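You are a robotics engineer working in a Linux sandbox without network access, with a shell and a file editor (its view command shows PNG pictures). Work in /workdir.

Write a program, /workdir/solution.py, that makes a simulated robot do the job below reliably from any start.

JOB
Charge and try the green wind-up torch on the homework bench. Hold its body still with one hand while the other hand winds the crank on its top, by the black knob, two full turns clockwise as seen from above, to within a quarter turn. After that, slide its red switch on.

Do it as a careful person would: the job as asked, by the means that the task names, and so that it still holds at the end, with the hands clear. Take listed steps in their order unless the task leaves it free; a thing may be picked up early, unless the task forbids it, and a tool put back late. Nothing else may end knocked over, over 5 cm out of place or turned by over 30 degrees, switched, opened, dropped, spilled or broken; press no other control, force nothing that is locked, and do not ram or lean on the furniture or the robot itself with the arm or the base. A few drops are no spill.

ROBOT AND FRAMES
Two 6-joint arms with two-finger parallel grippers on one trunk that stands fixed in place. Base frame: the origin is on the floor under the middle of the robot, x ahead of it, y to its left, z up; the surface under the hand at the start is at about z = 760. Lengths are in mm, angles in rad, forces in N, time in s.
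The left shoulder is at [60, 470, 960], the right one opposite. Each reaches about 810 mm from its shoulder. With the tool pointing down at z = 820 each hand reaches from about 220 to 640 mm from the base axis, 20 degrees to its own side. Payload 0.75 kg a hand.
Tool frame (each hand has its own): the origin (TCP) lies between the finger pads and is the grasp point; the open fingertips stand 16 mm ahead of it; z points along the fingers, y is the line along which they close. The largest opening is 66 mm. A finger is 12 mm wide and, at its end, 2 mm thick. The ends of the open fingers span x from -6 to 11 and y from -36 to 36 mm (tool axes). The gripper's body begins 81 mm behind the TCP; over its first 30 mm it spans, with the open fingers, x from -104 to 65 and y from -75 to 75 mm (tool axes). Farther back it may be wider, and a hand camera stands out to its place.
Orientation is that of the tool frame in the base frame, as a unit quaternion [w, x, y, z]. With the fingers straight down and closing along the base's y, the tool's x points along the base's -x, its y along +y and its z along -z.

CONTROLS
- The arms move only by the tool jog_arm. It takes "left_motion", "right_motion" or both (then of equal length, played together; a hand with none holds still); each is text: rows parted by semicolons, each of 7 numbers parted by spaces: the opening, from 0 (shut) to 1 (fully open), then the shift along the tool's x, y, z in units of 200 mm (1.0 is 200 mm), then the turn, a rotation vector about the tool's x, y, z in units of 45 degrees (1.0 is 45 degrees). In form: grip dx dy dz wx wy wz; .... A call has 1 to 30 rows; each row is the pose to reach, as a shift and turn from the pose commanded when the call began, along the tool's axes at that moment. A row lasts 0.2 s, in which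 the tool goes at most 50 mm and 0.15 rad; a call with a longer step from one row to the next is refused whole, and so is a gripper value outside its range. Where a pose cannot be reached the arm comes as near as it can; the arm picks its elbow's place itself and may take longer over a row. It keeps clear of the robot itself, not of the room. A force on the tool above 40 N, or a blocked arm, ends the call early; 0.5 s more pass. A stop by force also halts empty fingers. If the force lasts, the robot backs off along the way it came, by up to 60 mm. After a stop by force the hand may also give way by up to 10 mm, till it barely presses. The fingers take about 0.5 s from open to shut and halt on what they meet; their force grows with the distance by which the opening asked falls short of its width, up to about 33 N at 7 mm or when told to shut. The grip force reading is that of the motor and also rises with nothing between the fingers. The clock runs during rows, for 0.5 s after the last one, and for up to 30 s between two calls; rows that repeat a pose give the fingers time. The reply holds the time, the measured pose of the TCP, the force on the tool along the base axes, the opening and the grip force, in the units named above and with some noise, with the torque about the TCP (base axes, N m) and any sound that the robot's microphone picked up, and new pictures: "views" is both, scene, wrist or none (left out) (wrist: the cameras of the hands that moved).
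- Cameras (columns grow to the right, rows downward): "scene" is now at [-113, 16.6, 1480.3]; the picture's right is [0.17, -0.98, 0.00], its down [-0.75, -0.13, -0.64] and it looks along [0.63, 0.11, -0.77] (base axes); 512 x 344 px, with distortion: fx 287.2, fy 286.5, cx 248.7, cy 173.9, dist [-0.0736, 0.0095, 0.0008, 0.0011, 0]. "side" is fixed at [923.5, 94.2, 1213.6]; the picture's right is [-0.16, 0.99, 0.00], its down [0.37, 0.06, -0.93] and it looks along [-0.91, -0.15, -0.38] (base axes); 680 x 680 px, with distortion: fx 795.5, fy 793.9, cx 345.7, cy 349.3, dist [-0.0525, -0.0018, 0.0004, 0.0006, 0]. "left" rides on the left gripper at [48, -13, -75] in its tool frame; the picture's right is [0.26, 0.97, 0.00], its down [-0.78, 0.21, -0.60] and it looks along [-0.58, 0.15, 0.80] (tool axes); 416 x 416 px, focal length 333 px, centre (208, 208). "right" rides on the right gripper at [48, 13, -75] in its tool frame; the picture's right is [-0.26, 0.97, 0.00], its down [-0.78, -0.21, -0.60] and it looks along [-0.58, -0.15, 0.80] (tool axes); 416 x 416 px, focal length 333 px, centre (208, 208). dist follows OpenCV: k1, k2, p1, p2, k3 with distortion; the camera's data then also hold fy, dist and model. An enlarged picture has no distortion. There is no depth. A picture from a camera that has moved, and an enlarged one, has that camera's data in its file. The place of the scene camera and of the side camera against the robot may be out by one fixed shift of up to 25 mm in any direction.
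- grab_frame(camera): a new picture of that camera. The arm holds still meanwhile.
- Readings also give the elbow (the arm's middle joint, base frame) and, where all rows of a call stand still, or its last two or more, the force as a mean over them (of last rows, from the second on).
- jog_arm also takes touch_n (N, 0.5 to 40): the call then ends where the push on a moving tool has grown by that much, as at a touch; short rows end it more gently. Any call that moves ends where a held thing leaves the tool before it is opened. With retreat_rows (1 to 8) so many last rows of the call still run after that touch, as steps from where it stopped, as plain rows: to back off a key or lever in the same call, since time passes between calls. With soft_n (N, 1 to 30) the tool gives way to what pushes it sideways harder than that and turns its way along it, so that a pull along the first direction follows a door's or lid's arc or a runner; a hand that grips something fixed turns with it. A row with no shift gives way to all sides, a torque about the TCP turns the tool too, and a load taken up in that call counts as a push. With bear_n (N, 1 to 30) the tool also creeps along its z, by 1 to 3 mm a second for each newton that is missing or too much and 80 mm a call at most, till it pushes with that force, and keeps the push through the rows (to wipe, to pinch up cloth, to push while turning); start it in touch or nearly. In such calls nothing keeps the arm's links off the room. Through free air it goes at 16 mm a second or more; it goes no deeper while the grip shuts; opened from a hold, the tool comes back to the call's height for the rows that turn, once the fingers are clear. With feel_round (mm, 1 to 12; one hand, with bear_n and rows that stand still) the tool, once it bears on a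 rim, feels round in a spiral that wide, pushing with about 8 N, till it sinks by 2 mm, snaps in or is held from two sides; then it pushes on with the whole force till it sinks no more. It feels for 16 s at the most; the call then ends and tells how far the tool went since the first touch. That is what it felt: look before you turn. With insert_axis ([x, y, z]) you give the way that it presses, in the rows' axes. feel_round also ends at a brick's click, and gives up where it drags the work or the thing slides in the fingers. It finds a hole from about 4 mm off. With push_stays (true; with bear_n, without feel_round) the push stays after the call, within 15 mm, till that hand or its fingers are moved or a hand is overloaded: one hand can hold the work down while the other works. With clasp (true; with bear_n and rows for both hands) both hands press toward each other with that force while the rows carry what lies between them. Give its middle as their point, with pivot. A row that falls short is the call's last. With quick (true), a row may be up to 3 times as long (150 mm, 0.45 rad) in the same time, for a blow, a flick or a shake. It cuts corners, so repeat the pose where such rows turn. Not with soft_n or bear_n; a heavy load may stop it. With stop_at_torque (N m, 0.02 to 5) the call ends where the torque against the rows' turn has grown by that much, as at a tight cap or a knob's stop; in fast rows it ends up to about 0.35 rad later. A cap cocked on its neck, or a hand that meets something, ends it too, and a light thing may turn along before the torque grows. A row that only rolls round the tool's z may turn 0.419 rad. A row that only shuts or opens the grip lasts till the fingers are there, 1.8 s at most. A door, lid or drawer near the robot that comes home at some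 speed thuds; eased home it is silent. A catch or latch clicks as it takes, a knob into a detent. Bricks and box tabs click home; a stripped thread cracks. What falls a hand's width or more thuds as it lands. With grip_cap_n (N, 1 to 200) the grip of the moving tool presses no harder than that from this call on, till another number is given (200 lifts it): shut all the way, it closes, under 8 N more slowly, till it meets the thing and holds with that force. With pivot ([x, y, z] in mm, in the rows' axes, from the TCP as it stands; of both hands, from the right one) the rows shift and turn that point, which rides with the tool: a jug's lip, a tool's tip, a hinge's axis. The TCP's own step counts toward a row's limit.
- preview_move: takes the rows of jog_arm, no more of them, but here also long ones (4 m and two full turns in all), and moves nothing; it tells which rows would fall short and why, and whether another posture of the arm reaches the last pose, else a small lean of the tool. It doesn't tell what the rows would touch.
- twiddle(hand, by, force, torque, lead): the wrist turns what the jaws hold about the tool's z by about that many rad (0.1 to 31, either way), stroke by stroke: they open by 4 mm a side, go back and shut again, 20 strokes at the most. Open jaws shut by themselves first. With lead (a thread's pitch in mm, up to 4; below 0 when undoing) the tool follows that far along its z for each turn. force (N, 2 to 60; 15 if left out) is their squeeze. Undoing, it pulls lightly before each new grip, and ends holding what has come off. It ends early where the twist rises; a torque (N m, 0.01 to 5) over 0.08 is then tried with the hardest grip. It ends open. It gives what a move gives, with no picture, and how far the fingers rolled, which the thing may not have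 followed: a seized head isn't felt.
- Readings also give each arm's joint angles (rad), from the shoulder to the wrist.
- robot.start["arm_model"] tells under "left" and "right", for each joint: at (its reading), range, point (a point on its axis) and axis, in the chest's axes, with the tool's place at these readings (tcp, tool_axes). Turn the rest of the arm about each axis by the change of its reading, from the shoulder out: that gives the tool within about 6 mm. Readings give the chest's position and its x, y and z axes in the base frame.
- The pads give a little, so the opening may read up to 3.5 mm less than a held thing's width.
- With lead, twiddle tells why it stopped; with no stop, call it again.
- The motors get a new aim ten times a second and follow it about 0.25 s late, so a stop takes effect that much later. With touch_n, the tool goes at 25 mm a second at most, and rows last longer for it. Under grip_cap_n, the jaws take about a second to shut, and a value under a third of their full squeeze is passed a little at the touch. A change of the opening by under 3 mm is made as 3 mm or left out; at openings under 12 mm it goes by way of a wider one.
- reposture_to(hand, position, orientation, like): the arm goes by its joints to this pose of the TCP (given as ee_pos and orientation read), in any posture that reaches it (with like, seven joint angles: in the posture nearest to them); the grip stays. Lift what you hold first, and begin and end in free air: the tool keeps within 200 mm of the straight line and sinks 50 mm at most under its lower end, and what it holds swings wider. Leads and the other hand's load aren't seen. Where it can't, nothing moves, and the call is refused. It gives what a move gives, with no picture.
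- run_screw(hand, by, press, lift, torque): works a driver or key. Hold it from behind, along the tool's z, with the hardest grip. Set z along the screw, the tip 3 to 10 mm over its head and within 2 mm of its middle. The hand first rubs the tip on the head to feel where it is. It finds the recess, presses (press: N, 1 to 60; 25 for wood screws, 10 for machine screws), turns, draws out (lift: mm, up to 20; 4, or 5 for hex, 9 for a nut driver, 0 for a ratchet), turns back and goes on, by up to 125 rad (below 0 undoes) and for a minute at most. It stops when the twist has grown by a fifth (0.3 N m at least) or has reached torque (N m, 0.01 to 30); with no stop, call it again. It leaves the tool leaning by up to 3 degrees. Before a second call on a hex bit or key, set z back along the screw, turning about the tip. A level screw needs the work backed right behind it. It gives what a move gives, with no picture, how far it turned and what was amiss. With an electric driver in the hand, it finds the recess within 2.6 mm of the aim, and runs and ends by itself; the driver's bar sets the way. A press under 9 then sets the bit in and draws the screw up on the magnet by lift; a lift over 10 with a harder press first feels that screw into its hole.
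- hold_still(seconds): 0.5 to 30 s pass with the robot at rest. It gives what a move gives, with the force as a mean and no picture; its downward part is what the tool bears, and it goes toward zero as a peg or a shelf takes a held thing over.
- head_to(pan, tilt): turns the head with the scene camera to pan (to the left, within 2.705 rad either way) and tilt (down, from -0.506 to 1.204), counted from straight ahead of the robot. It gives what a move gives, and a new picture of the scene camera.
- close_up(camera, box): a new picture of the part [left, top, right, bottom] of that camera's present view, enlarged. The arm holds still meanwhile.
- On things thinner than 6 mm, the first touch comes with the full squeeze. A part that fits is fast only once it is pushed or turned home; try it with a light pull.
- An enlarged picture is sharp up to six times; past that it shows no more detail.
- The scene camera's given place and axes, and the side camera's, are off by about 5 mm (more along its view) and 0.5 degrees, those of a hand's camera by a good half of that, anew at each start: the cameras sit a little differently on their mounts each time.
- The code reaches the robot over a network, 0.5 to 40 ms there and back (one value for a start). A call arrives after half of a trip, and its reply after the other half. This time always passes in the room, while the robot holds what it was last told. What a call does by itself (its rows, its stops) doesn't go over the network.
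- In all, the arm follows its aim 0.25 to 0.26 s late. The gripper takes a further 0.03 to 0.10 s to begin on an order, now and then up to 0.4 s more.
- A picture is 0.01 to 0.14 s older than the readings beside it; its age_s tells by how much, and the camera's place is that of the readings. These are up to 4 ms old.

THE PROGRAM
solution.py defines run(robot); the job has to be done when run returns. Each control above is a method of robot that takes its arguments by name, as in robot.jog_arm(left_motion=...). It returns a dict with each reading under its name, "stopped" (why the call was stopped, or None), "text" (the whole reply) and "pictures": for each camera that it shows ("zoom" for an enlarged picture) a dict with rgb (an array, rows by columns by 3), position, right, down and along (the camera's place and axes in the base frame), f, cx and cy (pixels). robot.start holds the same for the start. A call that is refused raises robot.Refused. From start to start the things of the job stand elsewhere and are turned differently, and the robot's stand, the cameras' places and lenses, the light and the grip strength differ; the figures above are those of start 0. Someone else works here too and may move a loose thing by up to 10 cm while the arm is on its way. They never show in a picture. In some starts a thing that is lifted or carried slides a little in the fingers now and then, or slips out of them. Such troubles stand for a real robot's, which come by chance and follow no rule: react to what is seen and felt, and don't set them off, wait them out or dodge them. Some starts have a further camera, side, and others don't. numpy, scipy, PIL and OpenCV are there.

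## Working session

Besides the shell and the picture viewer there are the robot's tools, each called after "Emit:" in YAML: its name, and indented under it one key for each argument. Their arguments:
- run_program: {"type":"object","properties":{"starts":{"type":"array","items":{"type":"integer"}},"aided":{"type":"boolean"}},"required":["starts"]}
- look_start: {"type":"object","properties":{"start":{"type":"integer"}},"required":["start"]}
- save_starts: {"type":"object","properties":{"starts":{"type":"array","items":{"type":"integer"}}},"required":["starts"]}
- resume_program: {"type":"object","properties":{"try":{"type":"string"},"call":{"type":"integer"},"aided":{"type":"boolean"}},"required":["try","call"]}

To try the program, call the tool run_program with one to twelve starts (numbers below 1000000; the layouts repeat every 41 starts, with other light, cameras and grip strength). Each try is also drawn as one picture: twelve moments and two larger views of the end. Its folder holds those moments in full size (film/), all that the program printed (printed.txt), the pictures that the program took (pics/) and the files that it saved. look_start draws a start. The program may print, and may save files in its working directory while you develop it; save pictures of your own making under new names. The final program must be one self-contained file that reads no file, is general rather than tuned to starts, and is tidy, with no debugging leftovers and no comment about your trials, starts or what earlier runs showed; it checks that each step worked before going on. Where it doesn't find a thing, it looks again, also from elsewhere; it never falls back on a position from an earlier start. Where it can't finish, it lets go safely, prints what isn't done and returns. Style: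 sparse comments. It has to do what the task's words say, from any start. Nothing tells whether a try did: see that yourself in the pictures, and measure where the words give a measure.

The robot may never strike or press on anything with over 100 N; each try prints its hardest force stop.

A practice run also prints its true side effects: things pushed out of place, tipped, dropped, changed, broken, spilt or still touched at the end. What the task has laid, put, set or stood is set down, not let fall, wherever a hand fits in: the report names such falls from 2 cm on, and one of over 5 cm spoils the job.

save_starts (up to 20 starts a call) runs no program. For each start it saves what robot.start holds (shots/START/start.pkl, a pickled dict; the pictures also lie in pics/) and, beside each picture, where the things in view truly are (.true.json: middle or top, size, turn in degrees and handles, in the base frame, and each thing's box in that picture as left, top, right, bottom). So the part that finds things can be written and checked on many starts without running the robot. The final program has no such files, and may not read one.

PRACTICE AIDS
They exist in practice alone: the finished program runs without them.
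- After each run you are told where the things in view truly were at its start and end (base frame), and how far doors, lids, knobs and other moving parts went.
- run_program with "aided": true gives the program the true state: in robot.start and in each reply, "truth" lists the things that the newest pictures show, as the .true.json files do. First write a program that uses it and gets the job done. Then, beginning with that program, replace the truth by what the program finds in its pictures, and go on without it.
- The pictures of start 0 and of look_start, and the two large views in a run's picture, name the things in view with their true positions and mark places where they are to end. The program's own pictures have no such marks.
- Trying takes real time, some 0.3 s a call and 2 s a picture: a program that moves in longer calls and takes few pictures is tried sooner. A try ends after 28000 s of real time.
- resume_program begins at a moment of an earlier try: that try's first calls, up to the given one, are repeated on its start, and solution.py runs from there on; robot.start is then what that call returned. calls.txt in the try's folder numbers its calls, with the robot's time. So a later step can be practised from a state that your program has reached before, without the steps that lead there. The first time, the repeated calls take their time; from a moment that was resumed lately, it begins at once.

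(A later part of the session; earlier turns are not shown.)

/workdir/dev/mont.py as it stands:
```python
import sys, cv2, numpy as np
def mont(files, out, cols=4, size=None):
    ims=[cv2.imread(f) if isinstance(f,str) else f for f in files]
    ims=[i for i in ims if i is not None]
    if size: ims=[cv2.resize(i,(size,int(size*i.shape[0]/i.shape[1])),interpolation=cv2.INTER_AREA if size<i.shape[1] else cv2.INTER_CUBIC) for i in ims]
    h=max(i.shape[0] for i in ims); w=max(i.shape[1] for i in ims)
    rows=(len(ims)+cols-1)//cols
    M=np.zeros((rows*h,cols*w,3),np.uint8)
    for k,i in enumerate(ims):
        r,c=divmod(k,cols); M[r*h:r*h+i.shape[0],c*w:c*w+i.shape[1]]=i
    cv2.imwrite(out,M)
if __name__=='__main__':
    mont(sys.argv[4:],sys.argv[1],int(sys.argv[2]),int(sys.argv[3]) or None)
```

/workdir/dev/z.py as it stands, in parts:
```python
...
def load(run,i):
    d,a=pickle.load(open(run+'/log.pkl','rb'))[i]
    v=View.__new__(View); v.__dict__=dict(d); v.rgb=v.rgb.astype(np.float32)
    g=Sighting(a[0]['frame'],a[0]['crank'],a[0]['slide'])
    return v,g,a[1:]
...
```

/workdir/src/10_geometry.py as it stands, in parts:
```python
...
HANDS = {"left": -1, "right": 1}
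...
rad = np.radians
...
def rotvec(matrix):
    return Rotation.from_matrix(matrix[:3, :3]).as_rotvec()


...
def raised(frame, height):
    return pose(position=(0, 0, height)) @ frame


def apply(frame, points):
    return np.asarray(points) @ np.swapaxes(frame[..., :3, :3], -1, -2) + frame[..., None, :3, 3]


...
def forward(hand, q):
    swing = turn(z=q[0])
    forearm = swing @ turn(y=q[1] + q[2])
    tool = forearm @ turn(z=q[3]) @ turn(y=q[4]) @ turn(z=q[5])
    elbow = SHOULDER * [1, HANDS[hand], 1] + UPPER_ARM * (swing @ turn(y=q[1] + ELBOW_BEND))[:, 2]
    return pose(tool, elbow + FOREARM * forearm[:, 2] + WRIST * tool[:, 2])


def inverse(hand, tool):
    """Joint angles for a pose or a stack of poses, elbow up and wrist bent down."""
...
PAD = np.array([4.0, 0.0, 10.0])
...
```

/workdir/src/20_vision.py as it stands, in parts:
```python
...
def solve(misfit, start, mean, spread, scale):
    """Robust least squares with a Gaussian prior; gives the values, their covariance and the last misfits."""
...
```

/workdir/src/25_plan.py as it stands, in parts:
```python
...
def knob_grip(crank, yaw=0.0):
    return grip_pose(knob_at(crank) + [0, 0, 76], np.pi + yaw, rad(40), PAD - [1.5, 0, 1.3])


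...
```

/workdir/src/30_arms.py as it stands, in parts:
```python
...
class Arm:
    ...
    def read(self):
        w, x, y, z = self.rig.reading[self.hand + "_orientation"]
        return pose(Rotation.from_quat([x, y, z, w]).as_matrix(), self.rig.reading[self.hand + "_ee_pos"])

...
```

View /tmp/m.png

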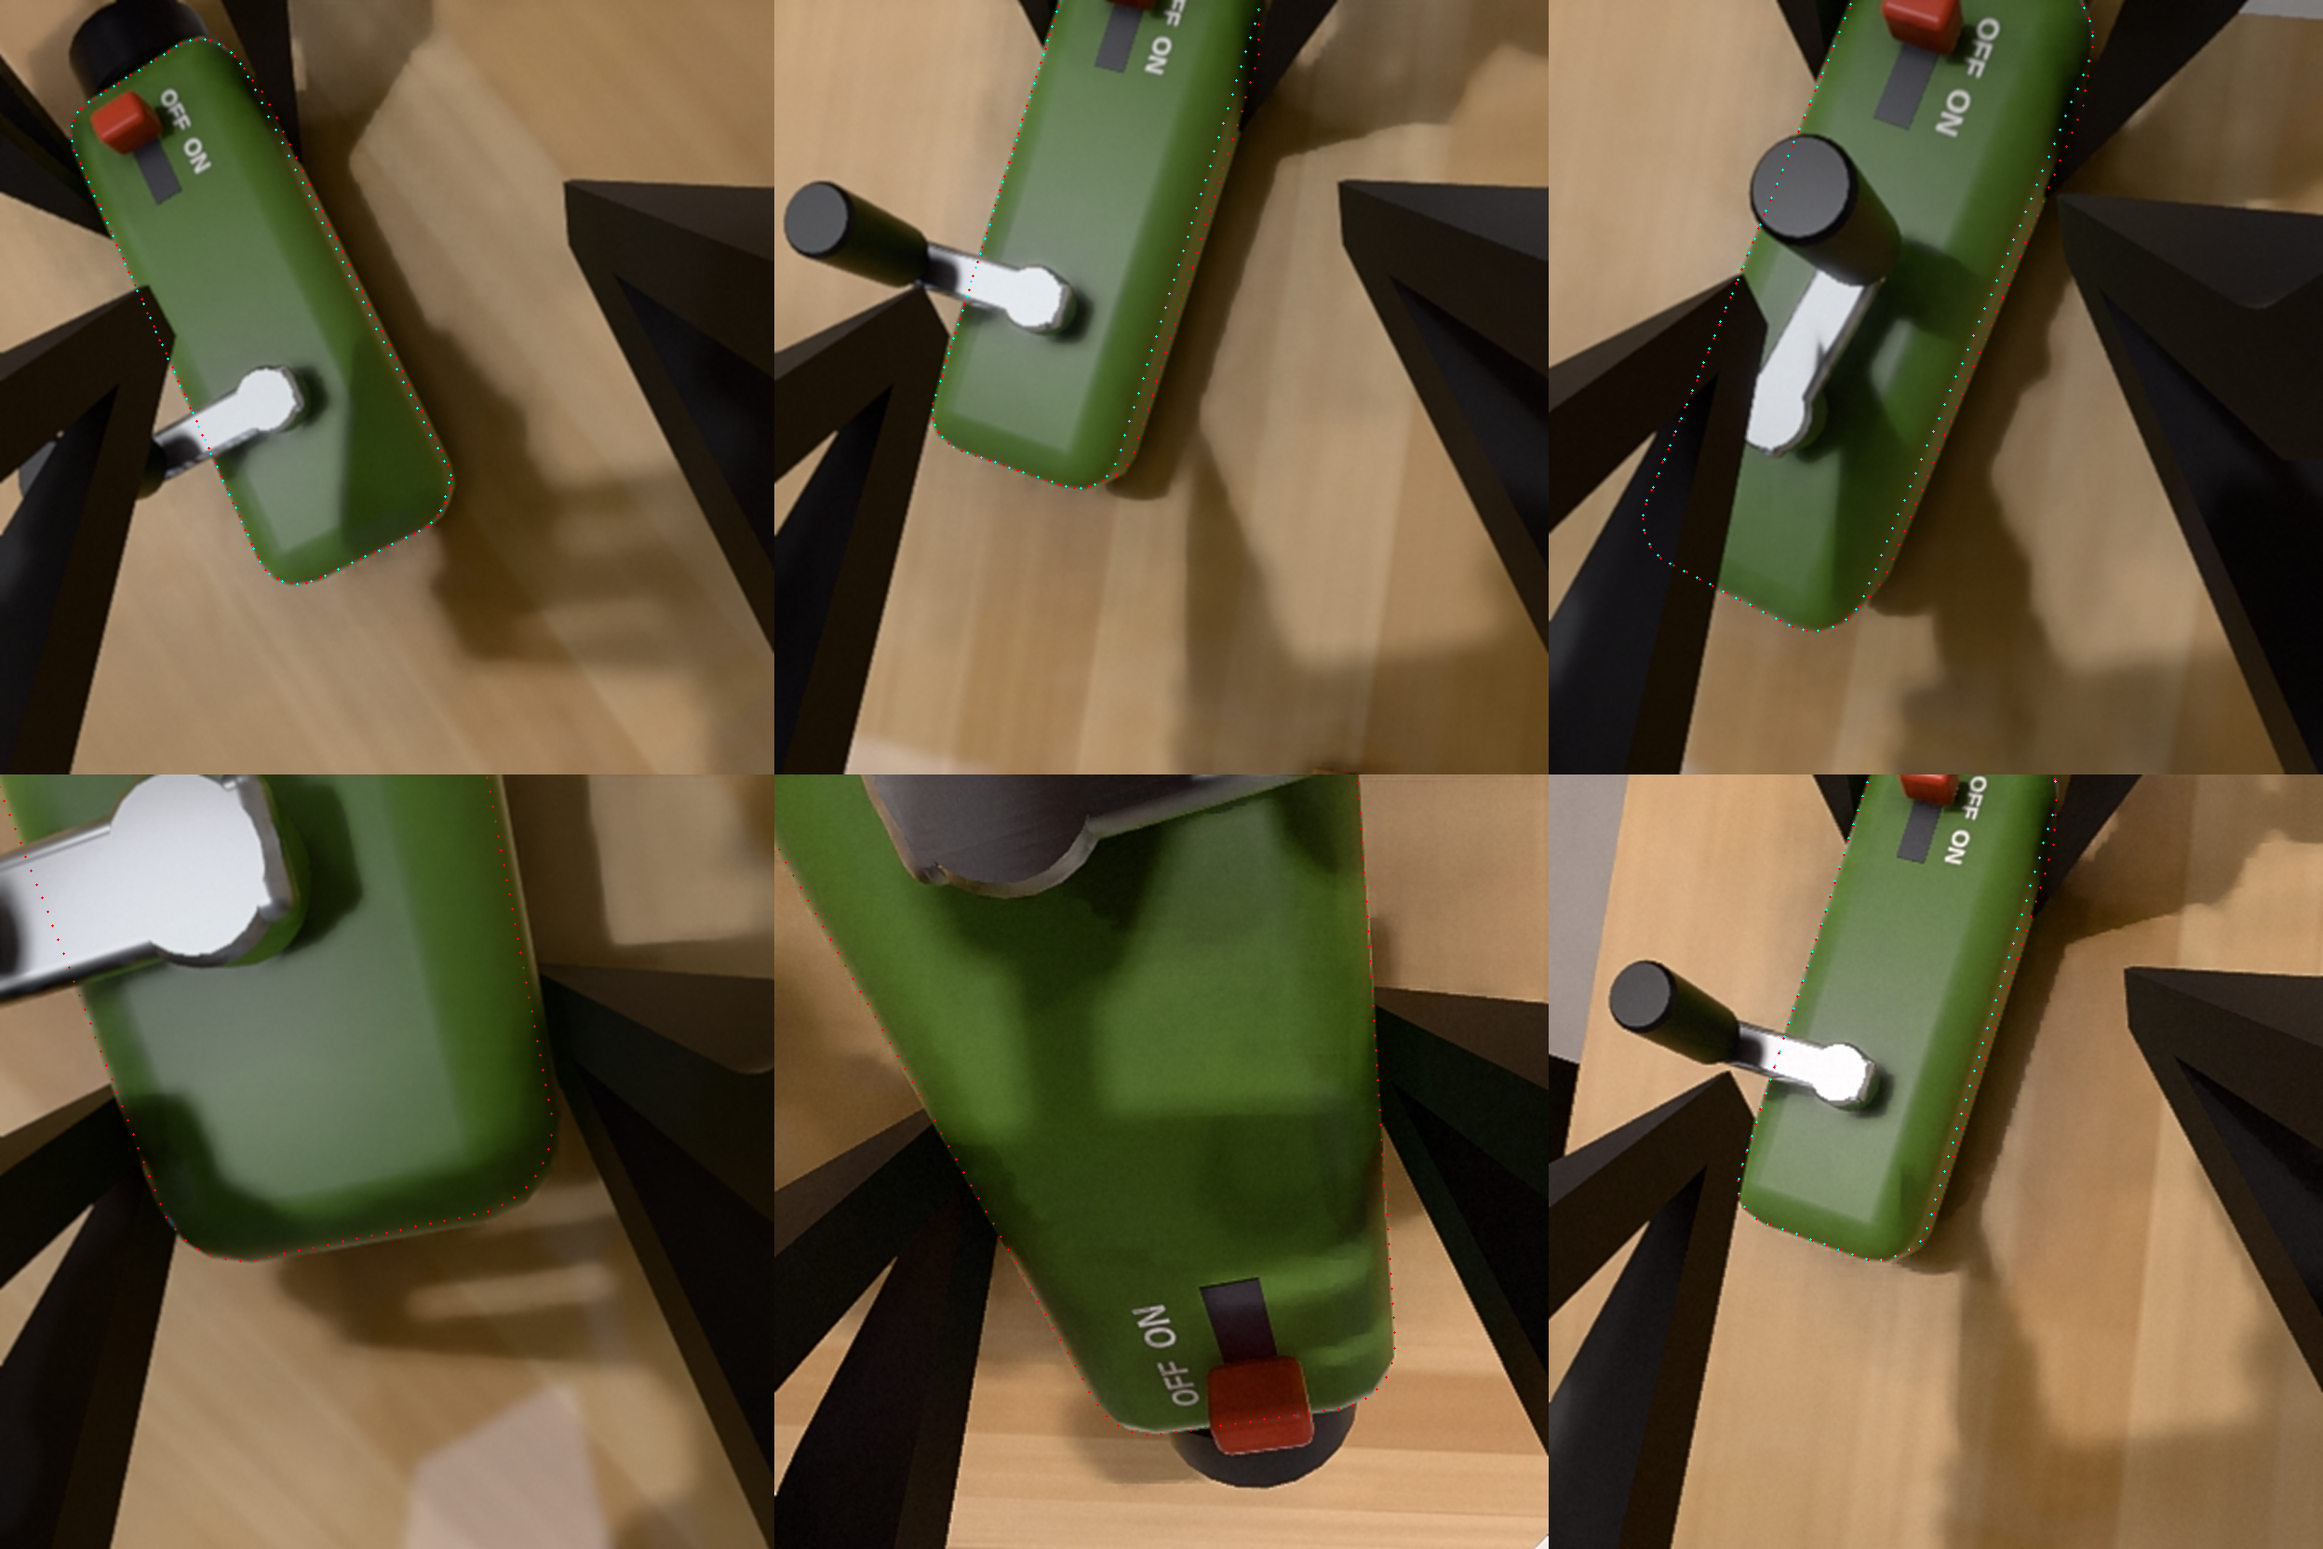

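```bash
cd /workdir && cat > dev/jo2.py <<'E'
exec(open('/workdir/dev/tv.py').read().split('def toolpose')[0])
for s in (0,2,4):
    C=pickle.load(open(f'runs/017_start{s}/cal.pkl','rb'))
    hand=C[0]['hand']
    print([c['yaw'] for c in C])
    pick={0:[0,4,9,13],2:[0,3,8,11],4:[0,4,9,12]}[s]
    def res(v,S,w):
        out=[]
        for c in S:
            m=forward(hand,c['q']+rad(v[:6])); t=c['tool']
            out.append(np.r_[apply(m,PAD)[0]+v[6:]-apply(t,PAD)[0],w*np.degrees(rotvec(m@np.linalg.inv(t)))])
        return np.concatenate(out)
    e=res(np.zeros(9),C,1).reshape(-1,6); print(s,'raw  ',e.std(0),np.ptp(e,axis=0))
    for w in (0.5,1,2):
        v,_,_=solve(lambda v:res(v,[C[i] for i in pick],w),np.zeros(9),0,np.array([3,1.5,1.5,1.5,1.5,1.5,50,50,50.]),3 if 0 else 1.0)
        e=res(v,C,1).reshape(-1,6); print(s,w,v,e.std(0),np.ptp(e,axis=0))
    if s==4: print(np.array([c['q'] for c in C]))
st=pickle.load(open('shots/0/start.pkl','rb'))
for h in HANDS: print([j['range'] for j in st['arm_model'][h]['joints']] if 'joints' in st['arm_model'][h] else st['arm_model'][h])
T=C[0]['torch']; print(inverse('right',T@raised(knob_grip(rad(-90),rad(-30)),32)))
E
python3 dev/jo2.py
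```

```text
[30, 15, 0, -15, -30, -15, 0, 15, 30, 30, 15, 0, -15, -30, -15, 0, 15, 30]
0 raw   [1.18 3.63 0.82 0.43 0.45 0.45] [ 4.19 12.75  2.8   1.56  1.6   1.55]
0 0.5 [  2.29   0.02   0.6    1.46  -1.99  -0.31  24.48 -20.79   6.7 ] [0.82 0.78 0.63 0.34 0.47 0.41] [3.02 2.96 2.12 1.18 1.69 1.49]
0 1 [  2.09  -0.04   0.84   1.19  -2.08  -0.47  23.66 -18.35   7.77] [0.93 0.8  0.67 0.34 0.48 0.41] [3.37 2.94 2.2  1.19 1.71 1.5 ]
0 2 [  2.01  -0.09   0.95   1.05  -2.11  -0.51  23.33 -17.26   8.11] [0.99 0.81 0.69 0.33 0.48 0.42] [3.54 2.95 2.23 1.18 1.72 1.51]
[30, 15, 0, -15, -15, 0, 15, 30, 15, 0, -15, -30, 0]
2 raw   [0.71 1.45 0.56 0.36 0.3  0.29] [3.03 3.93 1.97 1.5  1.36 0.93]
2 0.5 [ -2.08  -0.23   0.87  -0.62  -0.17   0.8  -13.96  17.53   5.63] [0.71 0.64 0.49 0.36 0.26 0.31] [2.94 1.97 1.83 1.49 1.13 0.98]
2 1 [ -2.45  -0.04   1.13  -0.84  -0.24   0.77 -15.65  21.58   9.35] [0.74 0.58 0.49 0.37 0.26 0.32] [2.96 1.92 1.82 1.51 1.08 1.01]
2 2 [ -2.65   0.07   1.19  -0.85  -0.23   0.59 -16.67  23.35  10.73] [0.76 0.55 0.49 0.36 0.26 0.32] [3.01 1.9  1.79 1.52 1.09 1.01]
[30, 15, 0, -15, -30, -15, 0, 15, 30, 30, 15, 0, -15, -15, 0, 15]
4 raw   [0.63 0.81 1.28 0.61 0.28 0.38] [2.19 3.07 4.15 2.03 1.04 1.24]
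4 0.5 [ 1.25 -0.15  0.16 -1.25 -0.69 -1.49  2.23 -0.99  3.06] [0.41 0.59 0.44 0.49 0.27 0.32] [1.48 1.99 1.58 1.73 0.95 1.14]
4 1 [ 0.82 -0.31  0.47 -1.63 -0.59 -2.11 -0.68  3.42  4.  ] [0.51 0.56 0.47 0.43 0.28 0.32] [2.   1.98 1.69 1.69 0.96 1.14]
4 2 [ 0.43 -0.43  0.65 -1.84 -0.51 -2.52 -3.58  6.86  4.17] [0.59 0.6  0.49 0.41 0.28 0.33] [2.3  2.34 1.76 1.67 0.96 1.13]
[[0.74 0.8  1.15 0.8  1.03 1.69]
 [0.77 0.71 1.32 0.8  0.8  1.84]
 [0.84 0.61 1.47 0.71 0.55 2.15]
 [0.9  0.58 1.54 0.45 0.38 2.63]
 [0.94 0.57 1.56 0.14 0.32 3.06]
 [0.91 0.57 1.55 0.44 0.35 2.62]
 [0.82 0.6  1.49 0.79 0.54 2.07]
 [0.77 0.68 1.36 0.85 0.78 1.79]
 [0.73 0.79 1.14 0.79 1.05 1.67]
 [0.64 1.01 0.72 0.73 1.26 1.77]
 [0.67 0.82 1.05 0.76 0.95 1.86]
 [0.71 0.74 1.24 0.72 0.71 2.09]
 [0.78 0.68 1.35 0.52 0.49 2.5 ]
 [0.78 0.68 1.35 0.51 0.49 2.48]
 [0.71 0.73 1.25 0.73 0.68 2.08]
 [0.66 0.83 1.07 0.78 0.94 1.85]]
{'at': [1.04929, 0.24278, 0.0, 1.20009, -0.00087, 1.70938, 1.04807], 'range': [[-3.05433, 3.05433], [-1.81514, 1.22173], [0.0, 0.0], [0.03491, 3.10669], [-3.05433, 3.05433], [-1.8326, 2.19911], [-3.05433, 3.05433]], 'point': [[60.0, 470.0, -48.0], [60.0, 470.0, 0.0], [60.0, 470.0, 0.0], [124.7, 357.3, 276.9], [223.6, 185.3, 302.4], [273.0, 99.3, 315.1], [272.5, 100.4, 210.4]], 'axis': [[0.0, 0.0, -1.0], [0.867, 0.4982, 0.0], [0.0, 0.0, 0.0], [0.867, 0.4982, 0.0], [-0.4942, 0.86, -0.1275], [0.867, 0.4983, 0.0008], [0.0046, -0.0096, 0.9999]], 'slides': [False, False, False, False, False, False, False], 'tcp': [272.2, 101.3, 115.4], 'tool_axes': [[-1.0, 0.0003, 0.0038], [0.0003, 1.0, 0.0096], [-0.0038, 0.0096, -0.9999]]}
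{'at': [0.90408, 0.28327, 0.0, 1.26816, 0.0, 1.60204, 0.90199], 'range': [[-3.05433, 3.05433], [-1.81514, 1.22173], [0.0, 0.0], [0.03491, 3.10669], [-3.05433, 3.05433], [-1.8326, 2.19911], [-3.05433, 3.05433]], 'point': [[60.0, -470.0, -48.1], [60.0, -470.0, 0.0], [60.0, -470.0, 0.0], [147.2, -359.2, 271.4], [270.9, -202.0, 275.3], [332.7, -123.5, 277.2], [331.9, -124.4, 172.5]], 'axis': [[0.0, 0.0, 1.0], [-0.7859, 0.6184, 0.0], [0.0, 0.0, 0.0], [-0.7859, 0.6184, 0.0], [0.6183, 0.7857, 0.0195], [-0.7859, 0.6184, -0.0001], [-0.0073, -0.0094, -0.9999]], 'slides': [False, False, False, False, False, False, False], 'tcp': [331.3, -125.3, 77.5], 'tool_axes': [[-1.0, -0.0013, 0.0065], [-0.0013, 1.0, -0.0094], [-0.0065, -0.0094, -0.9999]]}
[ 1.    0.57  1.54 -0.26  0.35 -2.79]
```

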